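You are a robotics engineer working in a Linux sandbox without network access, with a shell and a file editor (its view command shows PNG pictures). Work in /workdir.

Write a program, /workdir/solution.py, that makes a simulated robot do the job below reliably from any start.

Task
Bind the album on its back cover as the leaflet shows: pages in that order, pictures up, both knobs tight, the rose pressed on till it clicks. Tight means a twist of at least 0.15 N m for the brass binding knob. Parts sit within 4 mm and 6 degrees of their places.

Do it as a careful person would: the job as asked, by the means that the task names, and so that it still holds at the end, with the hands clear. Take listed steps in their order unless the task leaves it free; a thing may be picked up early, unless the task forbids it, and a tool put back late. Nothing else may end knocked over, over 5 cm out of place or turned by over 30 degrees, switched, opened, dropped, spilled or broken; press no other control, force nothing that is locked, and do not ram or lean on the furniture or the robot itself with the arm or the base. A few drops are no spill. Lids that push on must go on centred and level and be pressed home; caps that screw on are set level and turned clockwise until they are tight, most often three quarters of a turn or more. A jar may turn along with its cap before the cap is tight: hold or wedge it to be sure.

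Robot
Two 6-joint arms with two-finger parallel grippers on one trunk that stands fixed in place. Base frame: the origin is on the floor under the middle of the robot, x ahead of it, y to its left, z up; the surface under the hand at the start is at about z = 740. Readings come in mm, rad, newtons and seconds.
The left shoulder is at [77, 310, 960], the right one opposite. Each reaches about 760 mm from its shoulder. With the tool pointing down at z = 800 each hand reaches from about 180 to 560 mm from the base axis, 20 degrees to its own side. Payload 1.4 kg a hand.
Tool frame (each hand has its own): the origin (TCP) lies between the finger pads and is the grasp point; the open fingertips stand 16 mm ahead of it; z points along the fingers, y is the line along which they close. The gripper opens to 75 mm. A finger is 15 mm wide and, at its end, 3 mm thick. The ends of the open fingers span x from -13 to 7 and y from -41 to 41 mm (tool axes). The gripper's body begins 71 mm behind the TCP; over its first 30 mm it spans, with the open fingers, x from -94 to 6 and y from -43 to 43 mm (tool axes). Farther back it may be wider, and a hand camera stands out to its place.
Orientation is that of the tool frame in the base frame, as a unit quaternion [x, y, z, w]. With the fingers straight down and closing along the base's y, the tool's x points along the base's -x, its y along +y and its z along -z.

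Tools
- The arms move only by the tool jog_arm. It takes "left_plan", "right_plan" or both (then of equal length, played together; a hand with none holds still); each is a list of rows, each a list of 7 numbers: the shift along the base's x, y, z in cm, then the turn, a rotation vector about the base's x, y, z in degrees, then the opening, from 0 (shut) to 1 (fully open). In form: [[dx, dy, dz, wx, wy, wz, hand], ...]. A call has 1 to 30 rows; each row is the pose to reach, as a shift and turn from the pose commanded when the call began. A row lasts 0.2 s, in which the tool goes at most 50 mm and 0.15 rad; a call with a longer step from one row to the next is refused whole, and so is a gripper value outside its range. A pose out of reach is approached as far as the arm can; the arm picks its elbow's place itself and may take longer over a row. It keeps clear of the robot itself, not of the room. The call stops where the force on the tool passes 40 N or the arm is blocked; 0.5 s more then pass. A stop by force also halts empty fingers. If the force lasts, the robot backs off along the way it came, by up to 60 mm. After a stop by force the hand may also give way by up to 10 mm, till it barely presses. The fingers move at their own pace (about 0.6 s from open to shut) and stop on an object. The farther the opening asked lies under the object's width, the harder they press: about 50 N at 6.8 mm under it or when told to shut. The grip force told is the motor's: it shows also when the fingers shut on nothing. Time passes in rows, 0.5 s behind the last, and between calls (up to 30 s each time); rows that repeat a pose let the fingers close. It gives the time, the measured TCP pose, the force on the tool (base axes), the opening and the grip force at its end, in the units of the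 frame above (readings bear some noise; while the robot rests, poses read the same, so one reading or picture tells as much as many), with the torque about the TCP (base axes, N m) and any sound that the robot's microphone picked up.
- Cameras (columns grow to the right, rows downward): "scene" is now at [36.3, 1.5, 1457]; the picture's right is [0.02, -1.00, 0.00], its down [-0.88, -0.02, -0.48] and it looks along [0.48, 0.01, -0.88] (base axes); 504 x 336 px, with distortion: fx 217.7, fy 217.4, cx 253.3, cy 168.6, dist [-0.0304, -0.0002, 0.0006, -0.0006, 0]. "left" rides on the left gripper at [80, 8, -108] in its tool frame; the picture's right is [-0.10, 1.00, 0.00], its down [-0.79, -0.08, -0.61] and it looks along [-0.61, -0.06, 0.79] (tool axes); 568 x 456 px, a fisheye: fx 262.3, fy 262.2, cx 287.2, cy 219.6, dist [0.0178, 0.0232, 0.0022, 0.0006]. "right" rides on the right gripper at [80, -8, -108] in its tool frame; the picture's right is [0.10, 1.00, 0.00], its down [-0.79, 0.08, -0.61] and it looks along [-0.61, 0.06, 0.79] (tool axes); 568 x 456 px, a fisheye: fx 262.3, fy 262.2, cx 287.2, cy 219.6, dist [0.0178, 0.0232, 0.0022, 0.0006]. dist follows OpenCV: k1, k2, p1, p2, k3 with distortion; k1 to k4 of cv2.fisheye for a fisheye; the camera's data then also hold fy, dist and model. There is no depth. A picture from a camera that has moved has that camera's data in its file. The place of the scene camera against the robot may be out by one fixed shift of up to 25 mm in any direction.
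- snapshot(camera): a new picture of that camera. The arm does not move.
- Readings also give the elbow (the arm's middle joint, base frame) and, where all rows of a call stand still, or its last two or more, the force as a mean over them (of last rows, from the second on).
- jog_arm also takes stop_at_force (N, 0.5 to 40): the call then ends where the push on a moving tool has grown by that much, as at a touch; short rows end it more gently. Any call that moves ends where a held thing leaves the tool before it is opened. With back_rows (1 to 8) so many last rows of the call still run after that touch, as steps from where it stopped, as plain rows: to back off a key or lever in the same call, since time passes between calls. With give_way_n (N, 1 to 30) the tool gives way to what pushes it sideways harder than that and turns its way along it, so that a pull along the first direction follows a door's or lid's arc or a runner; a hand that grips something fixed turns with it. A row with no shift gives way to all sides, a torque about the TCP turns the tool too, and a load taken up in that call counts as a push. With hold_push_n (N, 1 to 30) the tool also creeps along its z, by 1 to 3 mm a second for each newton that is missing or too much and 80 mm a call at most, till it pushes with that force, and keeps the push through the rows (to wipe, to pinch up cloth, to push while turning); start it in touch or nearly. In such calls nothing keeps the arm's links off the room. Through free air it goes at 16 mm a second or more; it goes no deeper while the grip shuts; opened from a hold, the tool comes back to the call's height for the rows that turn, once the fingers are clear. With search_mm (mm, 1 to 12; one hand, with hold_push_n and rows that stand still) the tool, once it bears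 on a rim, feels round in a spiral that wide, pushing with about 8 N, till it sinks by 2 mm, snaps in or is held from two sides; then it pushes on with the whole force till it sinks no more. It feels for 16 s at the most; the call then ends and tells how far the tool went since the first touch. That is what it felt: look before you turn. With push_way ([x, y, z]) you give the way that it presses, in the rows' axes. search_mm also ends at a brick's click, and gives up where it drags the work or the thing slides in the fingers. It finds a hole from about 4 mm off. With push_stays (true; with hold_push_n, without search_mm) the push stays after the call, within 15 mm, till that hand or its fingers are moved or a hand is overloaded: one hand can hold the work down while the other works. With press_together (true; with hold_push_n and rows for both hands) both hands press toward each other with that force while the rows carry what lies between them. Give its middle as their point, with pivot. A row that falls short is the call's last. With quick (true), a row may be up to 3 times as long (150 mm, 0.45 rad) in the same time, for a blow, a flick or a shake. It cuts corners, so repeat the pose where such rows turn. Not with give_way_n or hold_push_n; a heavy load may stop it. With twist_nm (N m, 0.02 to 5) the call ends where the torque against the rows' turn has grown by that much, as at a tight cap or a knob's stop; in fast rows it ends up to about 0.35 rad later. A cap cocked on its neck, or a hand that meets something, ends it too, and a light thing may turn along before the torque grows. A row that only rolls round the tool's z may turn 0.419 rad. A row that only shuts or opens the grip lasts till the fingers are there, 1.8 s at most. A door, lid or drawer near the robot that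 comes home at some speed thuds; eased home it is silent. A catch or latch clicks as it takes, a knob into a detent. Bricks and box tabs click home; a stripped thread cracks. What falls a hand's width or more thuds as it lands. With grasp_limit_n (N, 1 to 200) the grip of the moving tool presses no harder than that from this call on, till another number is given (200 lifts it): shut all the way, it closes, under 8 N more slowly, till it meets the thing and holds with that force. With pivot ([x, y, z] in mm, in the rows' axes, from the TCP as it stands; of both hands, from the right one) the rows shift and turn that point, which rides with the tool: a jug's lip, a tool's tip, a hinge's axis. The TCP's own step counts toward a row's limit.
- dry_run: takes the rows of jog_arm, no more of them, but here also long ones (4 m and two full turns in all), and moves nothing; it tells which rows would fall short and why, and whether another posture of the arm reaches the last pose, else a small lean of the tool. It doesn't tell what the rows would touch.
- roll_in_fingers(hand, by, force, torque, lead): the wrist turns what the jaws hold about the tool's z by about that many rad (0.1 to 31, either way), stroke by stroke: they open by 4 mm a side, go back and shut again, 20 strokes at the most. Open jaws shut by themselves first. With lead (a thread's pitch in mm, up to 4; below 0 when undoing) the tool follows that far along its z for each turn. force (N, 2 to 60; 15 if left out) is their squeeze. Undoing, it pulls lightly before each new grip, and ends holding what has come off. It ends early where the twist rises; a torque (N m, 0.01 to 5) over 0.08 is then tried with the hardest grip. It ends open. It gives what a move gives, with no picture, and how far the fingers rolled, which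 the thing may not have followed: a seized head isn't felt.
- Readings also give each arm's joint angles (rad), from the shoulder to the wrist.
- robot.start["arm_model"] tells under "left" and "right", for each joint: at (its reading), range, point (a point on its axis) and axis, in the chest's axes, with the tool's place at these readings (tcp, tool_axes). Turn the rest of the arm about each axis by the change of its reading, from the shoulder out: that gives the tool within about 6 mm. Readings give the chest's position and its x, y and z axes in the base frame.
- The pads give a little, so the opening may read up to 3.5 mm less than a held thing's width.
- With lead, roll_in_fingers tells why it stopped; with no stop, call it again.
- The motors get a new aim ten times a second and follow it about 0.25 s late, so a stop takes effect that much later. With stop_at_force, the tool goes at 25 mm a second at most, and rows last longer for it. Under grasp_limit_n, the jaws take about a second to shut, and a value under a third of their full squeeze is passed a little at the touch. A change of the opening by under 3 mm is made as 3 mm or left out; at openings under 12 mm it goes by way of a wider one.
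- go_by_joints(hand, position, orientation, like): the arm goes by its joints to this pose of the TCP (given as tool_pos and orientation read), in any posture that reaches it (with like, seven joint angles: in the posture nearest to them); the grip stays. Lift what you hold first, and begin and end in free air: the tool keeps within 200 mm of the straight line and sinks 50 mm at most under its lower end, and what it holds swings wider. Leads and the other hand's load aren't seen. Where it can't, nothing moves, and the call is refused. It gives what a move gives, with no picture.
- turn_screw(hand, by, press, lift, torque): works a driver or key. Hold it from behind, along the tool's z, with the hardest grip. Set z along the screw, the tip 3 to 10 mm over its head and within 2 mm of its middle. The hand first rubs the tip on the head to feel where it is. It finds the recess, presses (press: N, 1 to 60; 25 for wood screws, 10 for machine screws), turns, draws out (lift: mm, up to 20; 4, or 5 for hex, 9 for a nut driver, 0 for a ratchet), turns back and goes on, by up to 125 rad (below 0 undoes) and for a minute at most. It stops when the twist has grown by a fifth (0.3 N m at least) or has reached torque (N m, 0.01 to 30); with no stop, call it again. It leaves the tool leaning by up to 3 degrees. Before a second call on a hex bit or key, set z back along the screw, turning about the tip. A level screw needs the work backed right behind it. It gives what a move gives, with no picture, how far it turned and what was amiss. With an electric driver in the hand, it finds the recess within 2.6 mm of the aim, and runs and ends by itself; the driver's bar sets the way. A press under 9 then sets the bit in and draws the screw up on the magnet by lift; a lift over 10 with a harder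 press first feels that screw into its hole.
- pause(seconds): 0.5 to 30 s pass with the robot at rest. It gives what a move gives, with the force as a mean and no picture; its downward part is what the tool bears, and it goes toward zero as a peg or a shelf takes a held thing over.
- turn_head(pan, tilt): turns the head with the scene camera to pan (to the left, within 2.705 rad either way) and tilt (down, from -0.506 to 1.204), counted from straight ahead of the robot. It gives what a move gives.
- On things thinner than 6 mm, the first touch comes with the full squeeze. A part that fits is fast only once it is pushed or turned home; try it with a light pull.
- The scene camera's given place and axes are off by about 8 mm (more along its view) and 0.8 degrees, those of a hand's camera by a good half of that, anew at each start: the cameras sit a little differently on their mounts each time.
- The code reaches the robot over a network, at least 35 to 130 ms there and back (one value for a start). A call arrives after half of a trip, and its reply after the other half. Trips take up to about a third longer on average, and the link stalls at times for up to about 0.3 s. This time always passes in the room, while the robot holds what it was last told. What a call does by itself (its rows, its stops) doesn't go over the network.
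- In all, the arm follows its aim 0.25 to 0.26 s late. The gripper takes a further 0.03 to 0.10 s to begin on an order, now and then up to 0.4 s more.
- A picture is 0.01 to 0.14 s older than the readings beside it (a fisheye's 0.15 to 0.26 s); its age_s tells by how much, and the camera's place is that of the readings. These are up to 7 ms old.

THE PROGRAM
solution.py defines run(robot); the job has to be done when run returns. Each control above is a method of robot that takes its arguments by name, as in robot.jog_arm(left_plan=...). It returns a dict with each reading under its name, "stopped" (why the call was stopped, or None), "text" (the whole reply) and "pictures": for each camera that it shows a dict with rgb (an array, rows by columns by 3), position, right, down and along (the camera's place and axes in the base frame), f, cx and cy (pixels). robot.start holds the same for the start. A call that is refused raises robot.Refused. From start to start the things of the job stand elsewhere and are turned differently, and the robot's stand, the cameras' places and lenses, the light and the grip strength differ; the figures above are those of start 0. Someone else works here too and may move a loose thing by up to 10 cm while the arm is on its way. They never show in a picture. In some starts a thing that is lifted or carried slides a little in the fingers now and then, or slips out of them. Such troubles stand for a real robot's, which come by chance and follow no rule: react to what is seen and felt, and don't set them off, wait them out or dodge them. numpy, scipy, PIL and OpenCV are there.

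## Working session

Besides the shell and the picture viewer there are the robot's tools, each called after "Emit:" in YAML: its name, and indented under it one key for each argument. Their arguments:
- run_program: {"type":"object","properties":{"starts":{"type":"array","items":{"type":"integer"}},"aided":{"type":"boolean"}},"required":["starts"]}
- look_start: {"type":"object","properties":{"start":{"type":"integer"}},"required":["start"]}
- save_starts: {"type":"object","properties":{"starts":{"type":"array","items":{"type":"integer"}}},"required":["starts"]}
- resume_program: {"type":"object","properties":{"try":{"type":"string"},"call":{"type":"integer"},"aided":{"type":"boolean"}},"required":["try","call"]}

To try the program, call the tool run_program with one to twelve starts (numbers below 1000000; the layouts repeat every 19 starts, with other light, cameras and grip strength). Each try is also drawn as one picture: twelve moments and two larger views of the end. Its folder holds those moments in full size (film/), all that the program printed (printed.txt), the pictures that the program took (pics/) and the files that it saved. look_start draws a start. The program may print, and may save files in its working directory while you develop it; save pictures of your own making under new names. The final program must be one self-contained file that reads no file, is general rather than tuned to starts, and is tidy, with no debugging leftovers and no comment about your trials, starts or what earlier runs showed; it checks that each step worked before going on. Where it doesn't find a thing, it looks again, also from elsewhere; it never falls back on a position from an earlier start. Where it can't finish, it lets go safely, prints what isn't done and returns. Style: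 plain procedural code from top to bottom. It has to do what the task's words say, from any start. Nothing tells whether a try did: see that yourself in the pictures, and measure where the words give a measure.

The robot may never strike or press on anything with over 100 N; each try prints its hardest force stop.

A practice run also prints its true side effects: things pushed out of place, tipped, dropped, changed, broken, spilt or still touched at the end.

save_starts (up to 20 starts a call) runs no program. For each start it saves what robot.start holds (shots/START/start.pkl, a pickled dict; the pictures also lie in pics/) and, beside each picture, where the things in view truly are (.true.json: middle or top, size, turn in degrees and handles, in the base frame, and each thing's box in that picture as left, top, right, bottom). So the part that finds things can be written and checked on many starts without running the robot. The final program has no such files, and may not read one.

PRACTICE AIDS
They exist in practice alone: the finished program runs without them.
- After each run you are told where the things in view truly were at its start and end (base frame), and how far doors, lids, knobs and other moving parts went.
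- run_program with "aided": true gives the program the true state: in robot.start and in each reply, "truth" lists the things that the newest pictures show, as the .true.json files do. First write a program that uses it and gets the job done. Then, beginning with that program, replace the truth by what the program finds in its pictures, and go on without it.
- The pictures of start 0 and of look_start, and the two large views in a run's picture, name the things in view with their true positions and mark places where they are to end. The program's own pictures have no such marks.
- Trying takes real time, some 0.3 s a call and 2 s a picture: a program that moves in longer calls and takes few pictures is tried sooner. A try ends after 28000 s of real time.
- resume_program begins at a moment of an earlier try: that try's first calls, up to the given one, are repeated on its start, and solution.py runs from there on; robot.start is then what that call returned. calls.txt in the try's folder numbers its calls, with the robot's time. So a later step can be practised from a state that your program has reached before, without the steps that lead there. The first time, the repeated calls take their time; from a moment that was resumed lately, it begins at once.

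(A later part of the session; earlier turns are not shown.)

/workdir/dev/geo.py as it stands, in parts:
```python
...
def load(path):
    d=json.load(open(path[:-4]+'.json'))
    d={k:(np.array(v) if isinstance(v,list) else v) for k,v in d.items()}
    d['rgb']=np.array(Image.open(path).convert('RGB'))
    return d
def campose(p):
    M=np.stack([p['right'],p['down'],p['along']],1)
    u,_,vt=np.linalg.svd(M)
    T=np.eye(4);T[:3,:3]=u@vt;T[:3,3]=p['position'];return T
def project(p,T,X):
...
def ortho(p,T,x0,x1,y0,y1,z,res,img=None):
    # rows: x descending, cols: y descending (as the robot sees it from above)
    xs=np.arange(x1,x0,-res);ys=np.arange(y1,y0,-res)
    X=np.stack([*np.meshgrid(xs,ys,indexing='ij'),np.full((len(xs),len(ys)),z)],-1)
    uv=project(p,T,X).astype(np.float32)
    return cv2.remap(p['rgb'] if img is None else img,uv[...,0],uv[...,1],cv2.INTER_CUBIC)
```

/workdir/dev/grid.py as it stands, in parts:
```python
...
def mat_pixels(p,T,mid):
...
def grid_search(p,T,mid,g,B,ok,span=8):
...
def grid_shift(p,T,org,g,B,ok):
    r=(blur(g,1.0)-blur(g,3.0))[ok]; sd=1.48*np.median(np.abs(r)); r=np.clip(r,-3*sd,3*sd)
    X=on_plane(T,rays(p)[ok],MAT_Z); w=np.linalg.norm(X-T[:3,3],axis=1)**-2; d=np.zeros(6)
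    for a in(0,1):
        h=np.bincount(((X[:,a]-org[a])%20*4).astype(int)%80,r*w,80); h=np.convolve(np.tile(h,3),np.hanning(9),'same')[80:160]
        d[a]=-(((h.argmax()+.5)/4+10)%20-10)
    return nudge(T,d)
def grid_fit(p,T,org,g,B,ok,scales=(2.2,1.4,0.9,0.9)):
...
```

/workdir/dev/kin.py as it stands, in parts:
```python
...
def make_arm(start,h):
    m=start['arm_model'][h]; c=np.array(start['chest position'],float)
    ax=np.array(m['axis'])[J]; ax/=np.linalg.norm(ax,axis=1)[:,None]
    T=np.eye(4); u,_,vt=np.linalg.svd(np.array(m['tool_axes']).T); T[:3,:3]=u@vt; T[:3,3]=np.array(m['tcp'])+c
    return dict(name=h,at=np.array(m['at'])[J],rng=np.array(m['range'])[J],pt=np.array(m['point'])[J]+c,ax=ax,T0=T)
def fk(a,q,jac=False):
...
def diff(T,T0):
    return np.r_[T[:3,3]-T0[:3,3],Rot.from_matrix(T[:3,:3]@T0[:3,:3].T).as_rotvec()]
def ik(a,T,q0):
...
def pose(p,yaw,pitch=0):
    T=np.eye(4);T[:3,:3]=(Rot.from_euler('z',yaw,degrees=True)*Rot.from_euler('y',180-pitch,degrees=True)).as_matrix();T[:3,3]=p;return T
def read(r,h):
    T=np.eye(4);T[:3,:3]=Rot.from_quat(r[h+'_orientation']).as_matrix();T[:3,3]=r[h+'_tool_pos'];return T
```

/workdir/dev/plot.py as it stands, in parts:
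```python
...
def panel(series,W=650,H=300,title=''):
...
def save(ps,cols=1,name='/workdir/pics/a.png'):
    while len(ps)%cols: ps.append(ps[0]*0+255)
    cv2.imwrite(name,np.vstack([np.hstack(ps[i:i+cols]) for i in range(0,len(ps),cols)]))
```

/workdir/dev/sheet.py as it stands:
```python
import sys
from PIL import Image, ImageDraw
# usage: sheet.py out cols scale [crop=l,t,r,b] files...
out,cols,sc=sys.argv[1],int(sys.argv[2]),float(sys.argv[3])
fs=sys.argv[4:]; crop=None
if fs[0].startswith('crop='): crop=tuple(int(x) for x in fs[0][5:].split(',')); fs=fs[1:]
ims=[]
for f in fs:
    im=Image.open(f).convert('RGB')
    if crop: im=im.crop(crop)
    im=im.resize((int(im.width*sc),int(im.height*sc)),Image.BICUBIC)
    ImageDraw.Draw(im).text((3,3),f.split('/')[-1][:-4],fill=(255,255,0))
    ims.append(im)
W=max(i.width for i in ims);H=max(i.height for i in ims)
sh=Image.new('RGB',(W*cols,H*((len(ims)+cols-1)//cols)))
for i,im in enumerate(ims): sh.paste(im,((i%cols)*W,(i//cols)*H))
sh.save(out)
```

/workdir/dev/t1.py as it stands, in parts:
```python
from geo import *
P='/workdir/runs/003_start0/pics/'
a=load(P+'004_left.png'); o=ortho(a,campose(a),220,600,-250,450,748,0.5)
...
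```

```bash
cd /workdir/dev; cat > t5.py <<'E'
from grid import *
np.set_printoptions(precision=2,suppress=True,linewidth=200)
s,log=pickle.load(open('/workdir/runs/004_start16/log.pkl','rb'))
out=pickle.load(open('reg16.pkl','rb'))
def skew(v): return np.array([[0,-v[2],v[1]],[v[2],0,-v[0]],[-v[1],v[0],0]])
for h in('left','right'):
    a=make_arm(s,h); mount=np.linalg.inv(read(s,h))@campose(s['pictures'][h])
    rows=[]
    for i,c,T,z,C in out:
        if c!=h or z<15: continue
        ms=[l for l in log[:i] if l[0]=='move' and l[1]==h]; r=ms[-1][3]; q=np.array(r[h+'_joint angles'])[J]; qp=np.array(ms[-2][3][h+'_joint angles'])[J]
        T0=campose(log[i][2]); F,Jm,P=fk(a,q,True); 
        Jc=Jm.copy(); Jc[:3]=np.cross(Jm[3:].T,T0[:3,3]-P).T
        e=diff(T,T0); R=T0[:3,:3]
        M=np.zeros((6,6));M[:3,:3]=R;M[3:,3:]=R
        # gravity torque proxies
        com=[(P[1]+P[2])/2,(P[2]+P[3])/2,P[4],P[5]+F[:3,2]*50]; ms_=[1.4,1.0,0.45,1.1]; first=[1,2,3,5]
        tau=np.array([sum(m*np.dot(Jm[3:,j],np.cross(c_-P[j],[0,0,-9.81e-3])) for c_,m,f in zip(com,ms_,first) if f>=j) for j in range(6)])
        rows.append((e,Jc,M,tau,np.sign(q-qp),q,i))
    W=np.array([1,1,1,200,200,200.])
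    def fit(name,feat):
        A=np.vstack([feat(*r[1:6])*W[:,None] for r in rows]); E=np.array([r[0] for r in rows])
        for it in range(4):
            y=(E*W).ravel(); x=np.linalg.solve(A.T@A+1e-3*np.eye(A.shape[1]),A.T@y); res=(y-A@x).reshape(-1,6)
            E[:,:2]-=20*np.round(res[:,:2]/20)
        print(h,name,'rms',res.std(0)[:3],np.degrees(res.std(0)[3:]/200),'\n   ',x); return res
    base=np.eye(6)[:,:3]; sc=np.array([1,1,1,.01745,.01745,.01745])
    fit('off+mount+base',lambda Jc,M,t,sg,q:np.hstack([Jc*.01745,M*sc,base]))
    fit('+grav',lambda Jc,M,t,sg,q:np.hstack([Jc*.01745,M*sc,base,(Jc*t*.01745)[:,1:5]]))
    res=fit('+grav+dir',lambda Jc,M,t,sg,q:np.hstack([Jc*.01745,M*sc,base,(Jc*t*.01745)[:,1:5],Jc*sg*.01745]))
    fit('+grav+dir+lin',lambda Jc,M,t,sg,q:np.hstack([Jc*.01745,M*sc,base,(Jc*t*.01745)[:,1:5],Jc*sg*.01745,Jc*q*.01745]))
    fit('+grav+dir+signtau',lambda Jc,M,t,sg,q:np.hstack([Jc*.01745,M*sc,base,(Jc*t*.01745)[:,1:5],Jc*sg*.01745,(Jc*np.tanh(t/0.1)*.01745)[:,1:5]]))
    print(np.array([r[3] for r in rows]).mean(0),np.array([r[3] for r in rows]).std(0))
E
python3 t5.py
```

```text
left off+mount+base rms [1.04 1.04 1.31] [0.28 0.18 0.2 ] 
    [-0.02 -0.09 -0.02  2.77 -0.02  7.92 19.19  1.56 -1.35  0.42 -4.04  5.23 11.78  1.81 -3.28]
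left +grav rms [0.96 0.94 1.2 ] [0.29 0.2  0.2 ] 
    [-0.03 -1.25  0.19  3.4  -0.03  7.28 17.89  1.55 -1.08  0.37 -3.63  4.76 12.33  1.59 -7.31  0.08 -0.11  0.49  0.14]
left +grav+dir rms [0.88 0.7  1.17] [0.28 0.19 0.13] 
    [-0.09 -1.07  0.08  3.34 -0.02  4.77 12.55  2.54 -1.39  0.39 -2.14  2.81 11.56  1.44 -7.66  0.07 -0.11  0.47 -0.14 -0.16 -0.06 -0.04 -0.01 -0.06 -0.03]
left +grav+dir+lin rms [0.9  0.68 0.98] [0.27 0.15 0.15] 
    [-0.08  0.84 -4.07  3.18 -1.18  7.67 18.85  1.67 -0.9   0.43 -3.95  5.1  10.14  1.43 -6.18 -0.25  0.44  0.32  0.62 -0.14 -0.09 -0.07 -0.01 -0.06  0.01 -0.27  2.59  0.57  0.3   0.75 -0.03]
left +grav+dir+signtau rms [0.88 0.7  1.17] [0.27 0.19 0.13] 
    [-0.09 -0.53  0.05  3.37 -0.02  4.93 12.88  2.54 -1.41  0.4  -2.23  2.93 11.54  1.45 -7.64  0.07 -0.11  0.48  0.16 -0.16 -0.06 -0.04 -0.01 -0.06 -0.03 -0.53  0.05 -0.04 -0.08]
[0.   9.47 5.16 0.38 0.   0.  ] [0.   2.11 0.26 0.26 0.15 0.  ]
right off+mount+base rms [0.72 1.07 1.08] [0.22 0.14 0.15] 
    [ 0.11  0.46  0.56  1.09  0.74 -7.   14.13  1.18  2.88 -0.38 -4.71  5.79  6.79 -2.21  1.91]
right +grav rms [0.57 0.79 1.09] [0.19 0.11 0.15] 
    [ 0.13 -1.03 -0.05  1.71  0.76 -7.01 14.24  1.05  3.22 -0.42 -4.69  5.84  8.05 -1.42 -2.59  0.08  0.11  0.32  0.07]
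right +grav+dir rms [0.41 0.58 1.05] [0.19 0.09 0.11] 
    [ 0.08 -0.75 -0.06  1.66  0.74 -7.24 14.76  1.74  2.33 -0.39 -4.79  5.97  7.36 -1.51 -2.95  0.07  0.08  0.25 -0.17 -0.13 -0.04 -0.03 -0.01 -0.07 -0.05]
right +grav+dir+lin rms [0.36 0.53 0.96] [0.17 0.1  0.12] 
    [ 0.24 -2.93  1.1   2.52 12.15 -3.74  7.24  2.33  1.33 -0.38 -2.68  3.24  7.42 -1.75 -7.37  0.39 -0.26  0.3  -8.45 -0.11 -0.03 -0.03 -0.01 -0.06 -0.04 -0.19 -1.89  0.05 -0.19 -7.26 -0.03]
right +grav+dir+signtau rms [0.4  0.56 1.05] [0.18 0.09 0.11] 
    [ 0.05 -0.32 -0.07 -1.85  0.75 -7.36 15.01  1.71  2.31 -0.37 -4.84  6.06  7.19 -1.43 -2.39  0.06  0.11 -0.11 -0.31 -0.13 -0.04 -0.03 -0.03 -0.07 -0.05 -0.32 -0.07  3.64  0.02]
[ 0.    9.89  5.21  0.45 -0.01  0.  ] [0.   2.31 0.32 0.26 0.18 0.  ]
```

```bash
cd /workdir/dev; cat > t6.py <<'E'
from grid import *
np.set_printoptions(precision=2,suppress=True,linewidth=200)
s,log=pickle.load(open('/workdir/runs/004_start16/log.pkl','rb'))
out=pickle.load(open('reg16.pkl','rb'))
V=[]
for i,c,T,z,C in out:
    if z<15: continue
    p=log[i][2]; d=diff(T,campose(p)); ref=np.array([6,3]) if c=='left' else np.array([4,-5])
    T=T.copy(); T[:2,3]-=20*np.round((d[:2]-ref)/20); V.append((p,T,c,i))
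pickle.dump(V,open('views16.pkl','wb'))
def mosaic(cx,cy,hx,hy,z,res,nbest=10,who=None):
    ims=[];sc=[]
    for p,T,c,i in V:
        if who and c!=who: continue
        uv=project(p,T,np.array([[cx+a*hx*.8,cy+b*hy*.8,z] for a in(-1,1) for b in(-1,1)]))
        if uv[:,1].max()>215 and uv[:,0].max()>150 and uv[:,0].min()<440 or uv.min()<0 or uv[:,0].max()>560 or uv[:,1].max()>300: continue
        ims.append(ortho(p,T,cx-hx,cx+hx,cy-hy,cy+hy,z,res)); sc.append(np.linalg.norm(T[:3,3]-[cx,cy,z]))
    o=np.argsort(sc)[:nbest]; print(len(ims),np.array(sc)[o])
    im=(255*(np.median([ims[k] for k in o],0)/255)**.7).astype(np.uint8)
    for x in range(int(cx-hx)//10*10+10,int(cx+hx),10): r=int((cx+hx-x)/res); cv2.line(im,(0,r),(8,r),(255,0,0)); x%20 or cv2.putText(im,str(x),(10,r+4),0,.35,(255,255,0))
    for y in range(int(cy-hy)//10*10+10,int(cy+hy),10): r=int((cy+hy-y)/res); cv2.line(im,(r,0),(r,8),(255,0,0)); y%20 or cv2.putText(im,str(y),(r-10,20),0,.35,(255,255,0))
    return im
if __name__=='__main__':
    a=mosaic(450,100,80,105,752,.25,who='left'); b=mosaic(450,100,80,105,752,.25,who='right')
    Image.fromarray(np.hstack([a,b])).save('../pics/a.png')
E
python3 t6.py
```

```text
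8 [217.79 226.33 227.79 228.6  229.41 249.1  250.24 282.56]
3 [224.08 224.9  226.01]
```

View /workdir/pics/a.png

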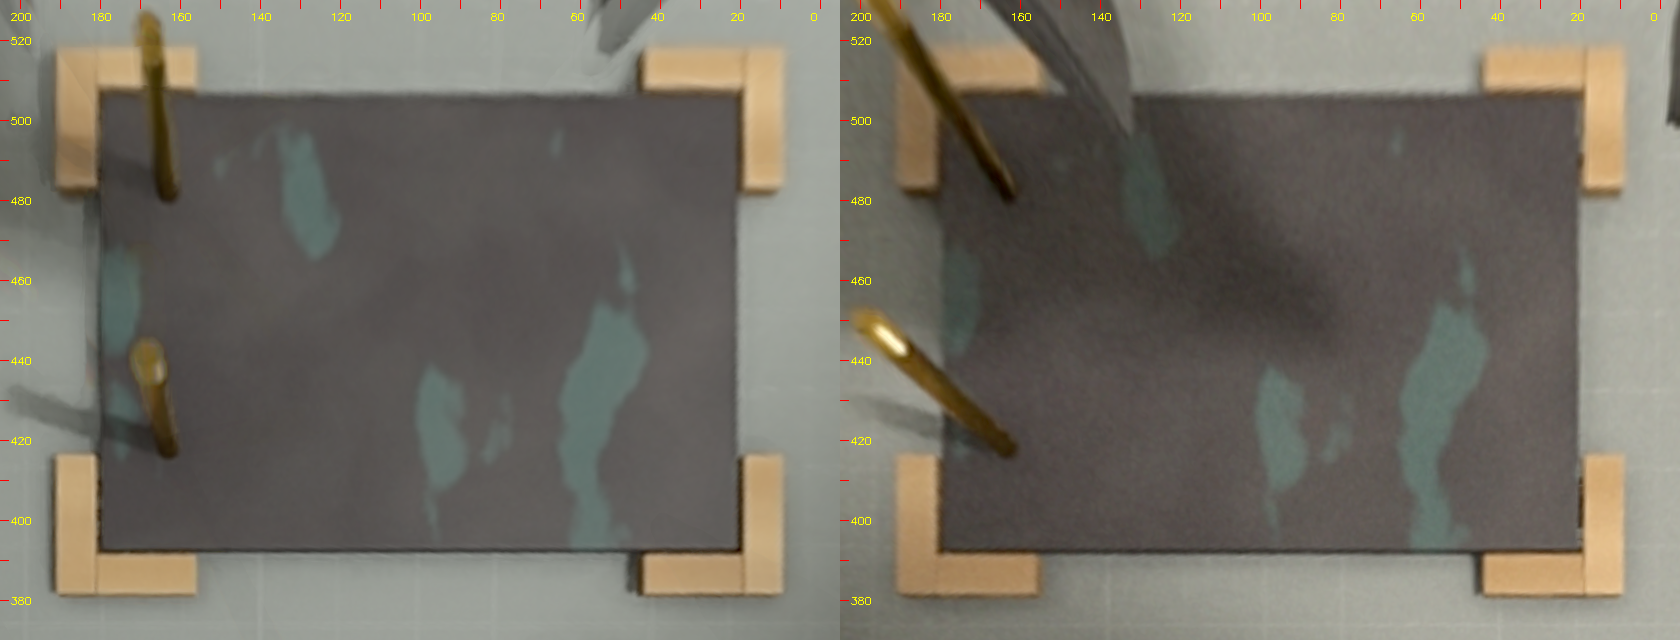

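```bash
cd /workdir/dev; cat > t7.py <<'E'
from t6 import *
a=mosaic(495,320,62,85,751,.25,4); b=mosaic(495,320,62,85,759,.25,4)
c=mosaic(495,-120,62,85,751,.25,4); d=mosaic(495,-120,62,85,759,.25,4)
Image.fromarray(np.vstack([np.hstack([a,b]),np.hstack([c,d])])).save('../pics/a.png')
E
python3 t7.py; cd ..; ls runs/004_start16/pics/*.png | tail -3; python3 dev/sheet.py pics/b.png 2 2.2 crop=100,60,470,340 $(ls runs/004_start16/pics/*.png | tail -2)
```

```text
15 [230.   238.03 246.08 267.35]
14 [223.58 230.67 238.75 262.85]
19 [235.28 236.14 244.58 255.09]
18 [228.41 230.04 239.4  249.87]
runs/004_start16/pics/340_right.png
runs/004_start16/pics/344_right.png
runs/004_start16/pics/347_right.png
```

View /workdir/pics/a.png

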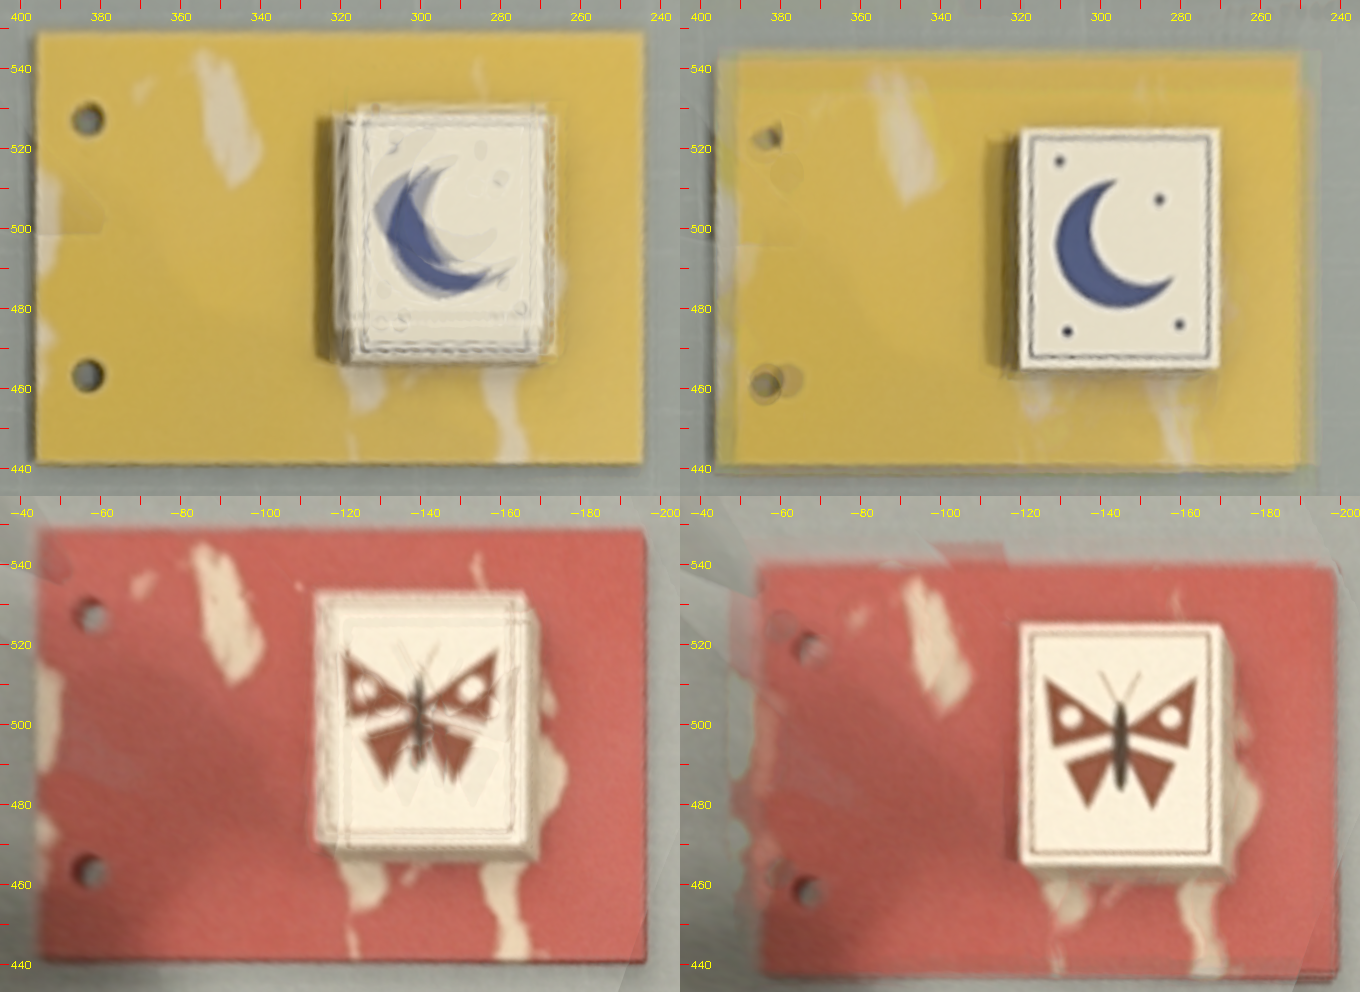

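View /workdir/pics/b.png

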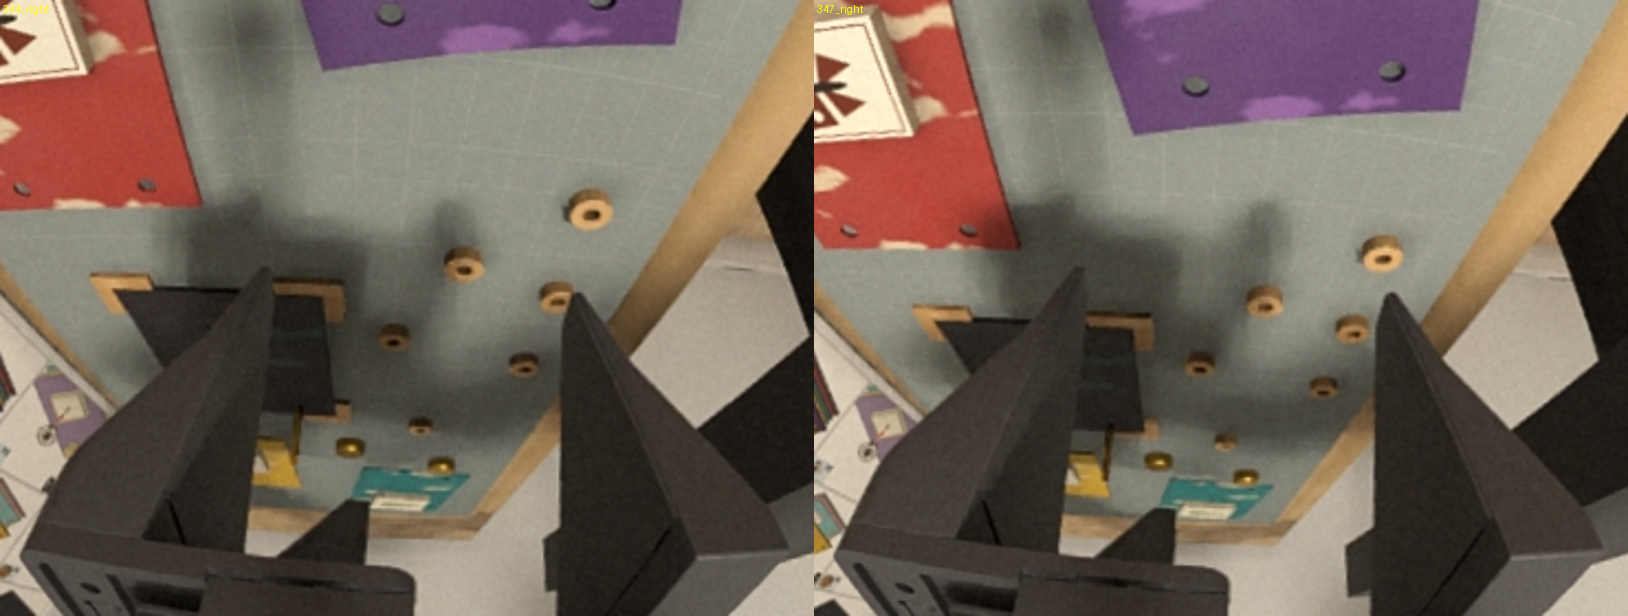

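```bash
cd /workdir
cat > solution.py <<'E'
import sys; sys.path.insert(0,'/workdir/dev')
from kin import *
def run(robot):
    s=robot.start; log=[]
    arm={h:make_arm(s,h) for h in('left','right')}
    cmd={h:read(s,h) for h in arm}
    def rows(h,Ts,g=1.0,tag='',**k):
        pl=[[*(d[:3]/10),*np.degrees(d[3:]),g] for d in (diff(T,cmd[h]) for T in Ts)]
        r=robot.jog_arm(**{h+'_plan':[[float(x) for x in q] for q in pl]},**k)
        cmd[h]=Ts[-1]; r.pop('truth',None); log.append(('move',h,cmd[h],r,tag)); 
        if r['stopped'] or 'reach' in r['text']: print(r['text'])
        return r
    last={h:arm[h]['at'] for h in arm}
    def go(h,T,g=1.0):
        q0=last[h]; q1,ok=ik(arm[h],T,q0); assert ok
        n=int(max(np.linalg.norm(diff(T,cmd[h])[:3])/30,np.linalg.norm(diff(T,cmd[h])[3:])/0.1))+1
        d=diff(T,cmd[h]); Ts=[]
        for k in range(1,n+1):
            t=np.eye(4); t[:3,:3]=Rot.from_rotvec(d[3:]*k/n).as_matrix()@cmd[h][:3,:3]; t[:3,3]=cmd[h][:3,3]+d[:3]*k/n; Ts.append(t)
        Ts+= [Ts[-1]]*2
        while Ts: r=rows(h,Ts[:30],g); Ts=Ts[30:]
        last[h]=q1
    def snap(c,tag=''):
        r=robot.snapshot(camera=c); log.append(('pic',c,r['pictures'][c],None,tag))
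    rng=np.random.default_rng(1)
    T={t['name']:t for t in s['truth']}; bx,by,_=T['back cover']['centre']
    go('right',pose([280,-400,950],0)); go('left',pose([280,420,950],0)); snap('scene')
    h='left'; go(h,pose([bx-10,by+63,835],-20,15)); snap(h,'stair'); q=last[h].copy()
    for d in [1]*14+[-1]*24+[1]*20:
        q=q+d*0.0015; rows(h,[fk(arm[h],q)],tag='stair'); snap(h,'stair')
    q=last[h]
    for mode in range(3):
        for k in range(7):
            rows(h,[fk(arm[h],q+rng.uniform(-.04,.04,6))]*2)
            if mode==0: rows(h,[fk(arm[h],q+.025*x) for x in(1,1,.5,0,0)],tag='rep0')
            if mode==1: rows(h,[fk(arm[h],q+.025*x) for x in(1,1,.6,.3,.15,.05,0,0)],tag='rep1')
            if mode==2: rows(h,[fk(arm[h],q+.02*x) for x in(1,-.9,.8,-.7,.6,-.52,.45,-.38,.32,-.26,.2,-.15,.1,0)],tag='rep2')
            snap(h,'rep%d'%mode)
    go(h,pose([bx-20,by+130,850],-90,0));go(h,pose([bx,by+130,820],-90,25)); snap(h,'post')
    go(h,pose([bx-32,by+63,825],0,20)); snap(h,'post')
    go(h,pose([bx-32,by+63,900],0,20)); go(h,pose([330,by+10,800],0),0.0); 
    go('right',pose([330,by-100,900],90,0));go('right',pose([330,by-90,870],90,0)); snap('right','finger')
    go('right',pose([330,by-70,830],90,10)); snap('right','finger')
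    pickle.dump((s,log),open('log.pkl','wb'))
E
```

```text
(no output)
```

Emit:
run_program:
  starts: [10]
  aided: true

```text
start 10: the program ran to its end; ended at 147 s after 196 calls; force stops 0; side effects: none; picture: runs/005_start10/film.png
truly, at the start (base frame, mm): red album page middle [495.0, -120.0, 753.0], turned -90.0 degrees; wooden spacer ring middle [497.0, -6.0, 752.0], turned -54.0 degrees; wooden spacer ring middle [363.0, 475.0, 752.0], turned -134.0 degrees; teal album page middle [345.0, 320.0, 753.0], turned -90.0 degrees; wooden spacer ring middle [377.0, 207.0, 752.0], turned -164.0 degrees; wooden spacer ring middle [391.0, -10.0, 752.0], turned 173.0 degrees; yellow album page middle [495.0, 320.0, 753.0], turned -90.0 degrees; wooden spacer ring middle [367.0, 76.0, 752.0], turned -128.0 degrees; wooden spacer ring middle [309.0, 10.0, 752.0], turned -67.0 degrees; purple front cover middle [345.0, -120.0, 757.0], turned -90.0 degrees; brass binding knob middle [589.0, 362.0, 746.0], turned -139.0 degrees; brass binding knob middle [464.0, 438.0, 754.0], turned 16.0 degrees; white cover rose middle [499.0, -314.0, 758.0], turned -126.0 degrees; album project board middle [405.0, 100.0, 746.0], turned -90.0 degrees; back cover middle [450.0, 100.0, 772.0], turned -90.0 degrees; album leaflet middle [706.0, 69.0, 873.0], turned -95.0 degrees
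truly, at the end (base frame, mm): red album page middle [495.0, -120.0, 753.0], turned -90.0 degrees; wooden spacer ring middle [497.0, -6.0, 752.0], turned -54.0 degrees; teal album page middle [345.0, 320.0, 753.0], turned -90.0 degrees; wooden spacer ring middle [377.0, 207.0, 752.0], turned -164.0 degrees; wooden spacer ring middle [391.0, -10.0, 752.0], turned 173.0 degrees; yellow album page middle [495.0, 320.0, 753.0], turned -90.0 degrees; wooden spacer ring middle [367.0, 76.0, 752.0], turned -128.0 degrees; wooden spacer ring middle [309.0, 10.0, 752.0], turned -67.0 degrees; purple front cover middle [345.0, -120.0, 757.0], turned -90.0 degrees; brass binding knob middle [589.0, 362.0, 746.0], turned -139.0 degrees; brass binding knob middle [464.0, 438.0, 754.0], turned 16.0 degrees; white cover rose middle [499.0, -314.0, 758.0], turned -126.0 degrees; album project board middle [405.0, 100.0, 746.0], turned -90.0 degrees; back cover middle [450.0, 100.0, 772.0], turned -90.0 degrees; album leaflet middle [706.0, 69.0, 873.0], turned -95.0 degrees
t: 145.0
left_tool_pos: [331.3, 111.0, 801.2]
left_orientation: [0.001, 1.0, 0.002, 0.003]
left_force: [0.0, 1.0, 0.5]
left_moment: [-0.01, -0.01, -0.04]
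left_gripper_width: 0.0
left_gripper_force: 38.0
left_joint angles: [0.543, 0.553, 0.0, 1.859, 0.724, 1.578, 0.541]
left_elbow: [196.2, 218.1, 1184.9]
right_tool_pos: [322.1, -64.7, 908.7]
right_orientation: [-0.608, 0.794, 0.0, 0.004]
right_force: [-1.4, -1.5, -0.8]
right_moment: [0.01, -0.02, -0.01]
right_gripper_width: 75.1
right_gripper_force: 0.1
right_joint angles: [0.794, 0.471, 0.0, 1.524, 1.14, 1.573, -0.513]
right_elbow: [158.0, -199.8, 1194.8]
right hand out of reach, approached as far as the arm can: row 14 (row 14: the arm would meet the other arm; short by 15.0 mm and 0.052 rad)
right joints allow a turn about the tool's z of: [2.618, 0.0]
chest position: [0.0, 0.0, 960.0]
chest axes: [[1.0, 0.0, 0.0], [0.0, 1.0, 0.0], [0.0, 0.0, 1.0]]
head pan, tilt: [0.152, 1.082]
t: 145.8
left_tool_pos: [331.3, 111.0, 801.2]
left_orientation: [0.001, 1.0, 0.002, 0.003]
left_force: [0.3, 0.5, 0.2]
left_moment: [0.02, 0.02, -0.01]
left_gripper_width: 0.0
left_gripper_force: 37.7
left_joint angles: [0.543, 0.553, 0.0, 1.859, 0.724, 1.578, 0.541]
left_elbow: [196.2, 218.1, 1184.9]
right_tool_pos: [322.0, -63.9, 908.2]
right_orientation: [-0.609, 0.793, 0.0, 0.003]
right_force: [0.0, -0.5, 0.1]
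right_moment: [-0.01, 0.03, -0.02]
right_gripper_width: 75.1
right_gripper_force: 0.0
right_joint angles: [0.796, 0.476, 0.0, 1.517, 1.141, 1.571, -0.513]
right_elbow: [159.1, -199.2, 1194.9]
right hand out of reach, approached as far as the arm can: row 1 (row 1: the arm would meet the other arm; short by 14.0 mm and 0.0 rad)
right joints allow a turn about the tool's z of: [2.618, 0.0]
chest position: [0.0, 0.0, 960.0]
chest axes: [[1.0, 0.0, 0.0], [0.0, 1.0, 0.0], [0.0, 0.0, 1.0]]
head pan, tilt: [0.152, 1.082]
```

```bash
cd /workdir/dev; cat > t8.py <<'E'
from grid import *
from plot import *
np.set_printoptions(precision=2,suppress=True,linewidth=200)
s,log=pickle.load(open('/workdir/runs/005_start10/log.pkl','rb'))
h='left';a=make_arm(s,h); mid=(405,100);org=(235,-320)
mount=np.linalg.inv(fk(a,a['at']))@campose(s['pictures'][h])
corr=None;D={}
for i,l in enumerate(log):
    if l[0]=='pic' and l[1]==h:
        p=l[2];T0=campose(p); m=log[i-1]
        if corr is None or l[4]=='post':
            g,B,ok=mat_pixels(p,T0,mid);T=grid_search(p,T0,mid,g,B,ok)
        else: T=corr@T0
        g,B,ok=mat_pixels(p,T,mid); T=grid_shift(p,T,org,g,B,ok); T,z,C=grid_fit(p,T,org,g,B,ok); corr=T@np.linalg.inv(T0)
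        qj=np.array(m[3][h+'_joint angles'])[J]
        D.setdefault(l[4],[]).append(dict(p=p,T=T,T0=T0,qc=ik(a,m[2],qj)[0],qj=qj,qr=ik(a,T0@np.linalg.inv(mount),qj)[0],z=z,pos=m[3][h+'_tool_pos']))
pickle.dump(D,open('d10.pkl','wb'))
S=D['stair']; c0=S[0]['T']@np.linalg.inv(S[0]['T0'])
for d in S: d['qt']=ik(a,np.linalg.inv(c0)@d['T']@np.linalg.inv(mount),d['qj'])[0]
ps=[]
for j in range(6):
    f=lambda k,k0:np.array([d[k][j]-S[0][k0][j] for d in S])*1e3
    ps.append(panel([(f('qc','qc'),'k-'),(f('qj','qc'),'b.'),(f('qr','qr')+f('qj','qc')[0],'r-'),(f('qt','qr')+f('qj','qc')[0],'g-')],520,260,'j%d'%j))
save(ps,3)
for k in('rep0','rep1','rep2'):
    tip=np.array([(d['T']@np.linalg.inv(mount))[:3,3] for d in D[k]]); pos=np.array([d['pos'] for d in D[k]])
    print(k,'true',tip.mean(0),tip.std(0),'read',pos.mean(0),pos.std(0),'diff sd',(tip-pos).std(0),'lag',1e3*np.mean([d['qj']-d['qc'] for d in D[k]],0),1e3*np.std([d['qj']-d['qc'] for d in D[k]],0))
E
python3 t8.py; cd ..;  python3 dev/sheet.py pics/b.png 2 2.2 crop=100,60,470,280 $(ls runs/005_start10/pics/*.png | tail -4)
```

```text
rep0 true [435.87 162.13 831.92] [1.03 0.32 1.18] read [436.14 163.77 830.39] [1.11 0.58 1.53] diff sd [0.4  0.43 0.44] lag [3.3  7.86 6.41 2.45 5.03 3.08] [1.28 4.13 5.65 2.86 1.6  1.55]
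rep1 true [437.42 161.58 833.46] [0.66 0.37 0.92] read [437.39 163.31 831.64] [0.55 0.2  0.85] diff sd [0.15 0.44 0.13] lag [4.15 7.72 1.26 4.88 7.17 4.08] [1.46 2.26 2.5  2.37 1.46 1.36]
rep2 true [439.06 162.38 836.38] [0.3  0.54 0.27] read [438.67 163.24 834.33] [0.31 0.41 0.31] diff sd [0.13 0.27 0.11] lag [ 1.01 -0.99  3.83 -0.27  2.88  1.23] [0.93 1.73 2.07 2.19 0.83 1.16]
```

View /workdir/pics/a.png

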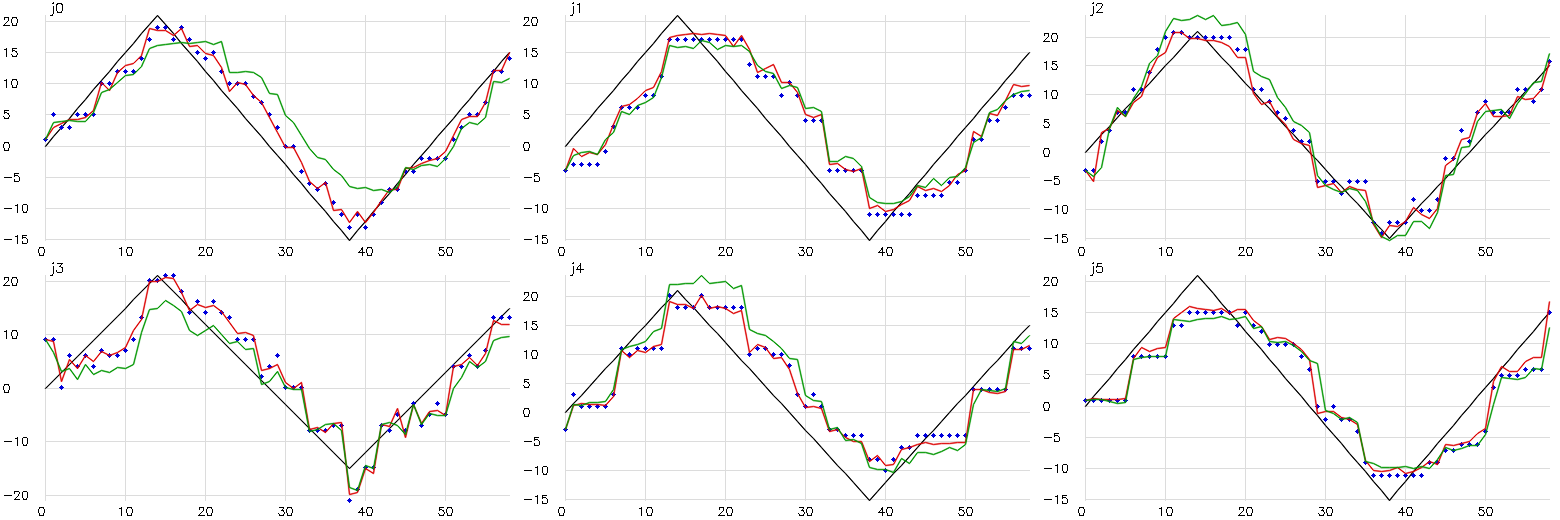

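View /workdir/pics/b.png

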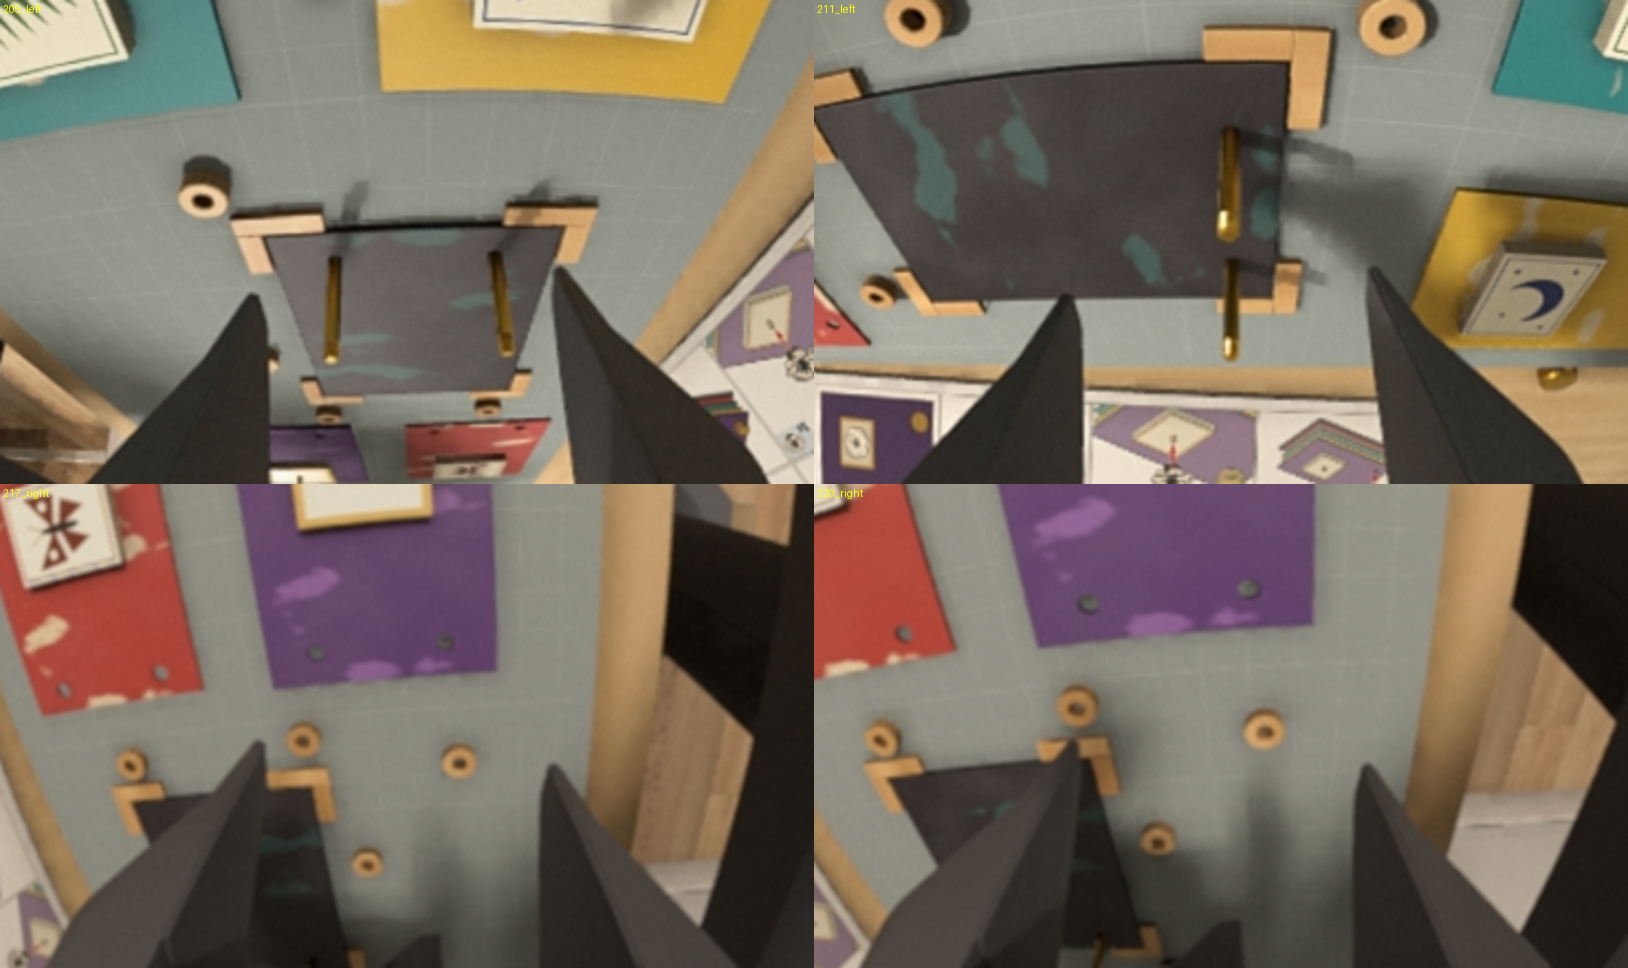

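```bash
cd /workdir/dev; cat > t9.py <<'E'
from grid import *
np.set_printoptions(precision=2,suppress=True,linewidth=200)
s,log=pickle.load(open('/workdir/runs/005_start10/log.pkl','rb'))
h='left';a=make_arm(s,h);X=[];Y=[]
for l in log[:-8]:
    if l[0]=='move' and l[1]==h:
        r=l[3]; qj=np.array(r[h+'_joint angles'])[J]; qc=ik(a,l[2],qj)[0]; F,Jm,_=fk(a,qj,True); Jm[:3]/=1000
        X.append(qc-qj); Y.append(-Jm.T@np.r_[r.get(h+'_mean force',r[h+'_force']),r[h+'_moment']])
X=np.array(X);Y=np.array(Y)
for j in range(6): print(j,np.polyfit(X[:,j],Y[:,j],1),np.corrcoef(X[:,j],Y[:,j])[0,1],Y[:,j].std())
D=pickle.load(open('d10.pkl','rb'))
def side(d,c,half=12,z0=745,z1=803,res=.08):
    p,T=d['p'],d['T']; v=np.array([c[0],c[1],0])-[T[0,3],T[1,3],0]; v/=np.linalg.norm(v); u=np.array([v[1],-v[0],0])
    us=np.arange(-half,half,res); zs=np.arange(z1,z0,-res)
    X=np.array([c[0],c[1],0])+us[None,:,None]*u+zs[:,None,None]*np.array([0,0,1.]); uv=project(p,T,X).astype(np.float32)
    im=(255*(cv2.remap(p['rgb'],uv[...,0],uv[...,1],cv2.INTER_CUBIC)/255)**.6).astype(np.uint8)
    for z in range(750,801,5): r=int((z1-z)/res); cv2.line(im,(0,r),(20,r),(255,0,0)); cv2.putText(im,str(z),(22,r+4),0,.4,(255,255,0))
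    for x in range(-10,11): r=int((x+half)/res); cv2.line(im,(r,0),(r,8 if x%5 else 18),(255,0,0))
    print(np.degrees(np.arctan2(T[2,3]-797,np.linalg.norm(T[:2,3]-c))))
    return im
Image.fromarray(np.hstack([side(d,c) for d in D['post'] for c in((418,163),(482,163))])).save('../pics/a.png')
E
python3 t9.py; cd ..; python3 dev/sheet.py pics/b.png 3 5 crop=10,110,120,210 shots/0/pics/000_scene.png shots/2/pics/000_scene.png shots/14/pics/000_scene.png
```

```text
0 [-3.03 -0.01] -0.04659174472004187 0.19029791431033546
1 [-0.23 -0.02] -0.006459737004763918 0.22916443804775977
2 [32.24  0.05] 0.3486224955688725 0.33336235942937836
3 [-6.91  0.  ] -0.14024682006239303 0.20401218973613996
4 [1.89 0.01] 0.10847171391081739 0.0812097232064596
5 [ 1.16 -0.  ] 0.16707896440839806 0.029151772209299077
25.532230146170384
26.194747371003377
42.209026655435395
30.06333405100225
```

View /workdir/pics/a.png

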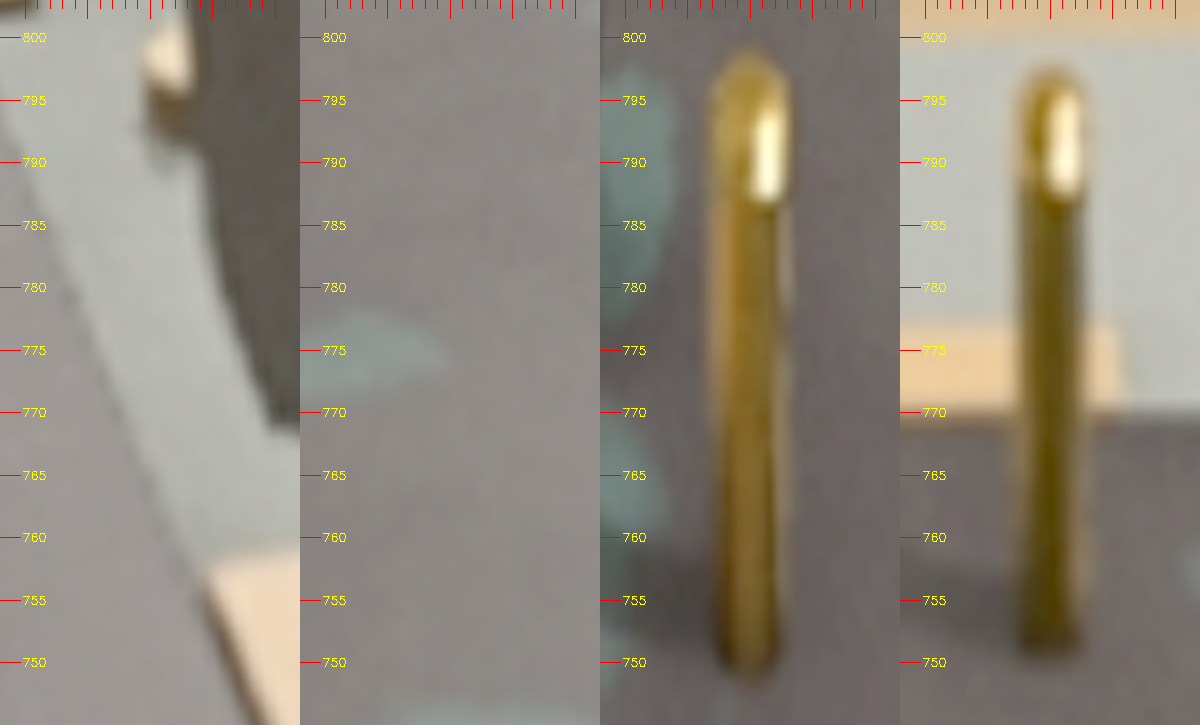

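```bash
cd /workdir/dev; cat > t10.py <<'E'
from grid import *
P='/workdir/runs/003_start0/pics/'
def z(f,x0,x1,y0=175,y1=275,k=7):
    im=load(f)['rgb'][y0:y1,x0:x1]; im=(255*(np.clip(im/170,0,1))**.55).astype(np.uint8)
    im=cv2.resize(im,None,fx=k,fy=k,interpolation=cv2.INTER_CUBIC)
    for x in range(x0//10*10+10,x1,10): r=int((x-x0+.5)*k); cv2.line(im,(r,0),(r,8),(255,0,0)); cv2.putText(im,str(x),(r-12,20),0,.4,(255,0,0))
    for y in range(y0//10*10+10,y1,10): r=int((y-y0+.5)*k); cv2.line(im,(0,r),(8,r),(255,0,0)); cv2.putText(im,str(y),(10,r+4),0,.4,(255,0,0))
    return im
Image.fromarray(np.hstack([z(P+'018_left.png',215,345),z(P+'021_left.png',255,305),z(P+'025_right.png',335,390)])).save('../pics/a.png')
p=load(P+'018_left.png'); s=pickle.load(open('/workdir/shots/0/start.pkl','rb'))
for h in('left','right'):
    M=np.linalg.inv(fk(make_arm(s,h),make_arm(s,h)['at']))@campose(s['pictures'][h]); print(M.round(4))
    print(project(p,M,np.array([[x,y,16] for y in(-37.5,37.5) for x in(-13,0,7)])).round(1))
for k in range(1,6):
    s=pickle.load(open(f'/workdir/shots/{k}/start.pkl','rb')); h='left';p=s['pictures'][h]
    M=np.linalg.inv(fk(make_arm(s,h),make_arm(s,h)['at']))@campose(p); print(M[:3,3].round(1),M[:3,2].round(3),p['f'],p['cx'],p['cy'],p['dist'])
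E
python3 t10.py
```

```text
[[-9.720000e-02 -7.872000e-01 -6.090000e-01  7.904210e+01]
 [ 9.953000e-01 -7.650000e-02 -5.980000e-02  7.331700e+00]
 [ 5.000000e-04 -6.119000e-01  7.909000e-01 -1.087436e+02]
 [ 0.000000e+00  0.000000e+00  0.000000e+00  1.000000e+00]]
[[228.8 218.9]
 [223.8 201.2]
 [221.  191.1]
 [352.8 209.2]
 [353.9 190.6]
 [354.4 179.9]]
[[ 9.80000e-02 -7.87100e-01 -6.08900e-01  8.06082e+01]
 [ 9.95200e-01  7.78000e-02  5.96000e-02 -7.98770e+00]
 [ 5.00000e-04 -6.11800e-01  7.91000e-01 -1.07933e+02]
 [ 0.00000e+00  0.00000e+00  0.00000e+00  1.00000e+00]]
[[222.6 212.2]
 [221.6 193.7]
 [221.1 183.1]
 [346.3 221.9]
 [351.4 204.4]
 [354.3 194.4]]
[  80.1    8.1 -108.6] [-0.608 -0.06   0.791] 262.3 287.2 219.6 [0.0178 0.0232 0.0022 0.0006]
[  80.8    7.9 -108.6] [-0.611 -0.059  0.789] 262.3 287.2 219.6 [0.0178 0.0232 0.0022 0.0006]
[  79.3    7.8 -108.3] [-0.608 -0.06   0.792] 262.3 287.2 219.6 [0.0178 0.0232 0.0022 0.0006]
[  79.5    7.  -108.6] [-0.609 -0.059  0.791] 262.3 287.2 219.6 [0.0178 0.0232 0.0022 0.0006]
[  80.2    8.  -108.4] [-0.609 -0.06   0.791] 262.3 287.2 219.6 [0.0178 0.0232 0.0022 0.0006]
```

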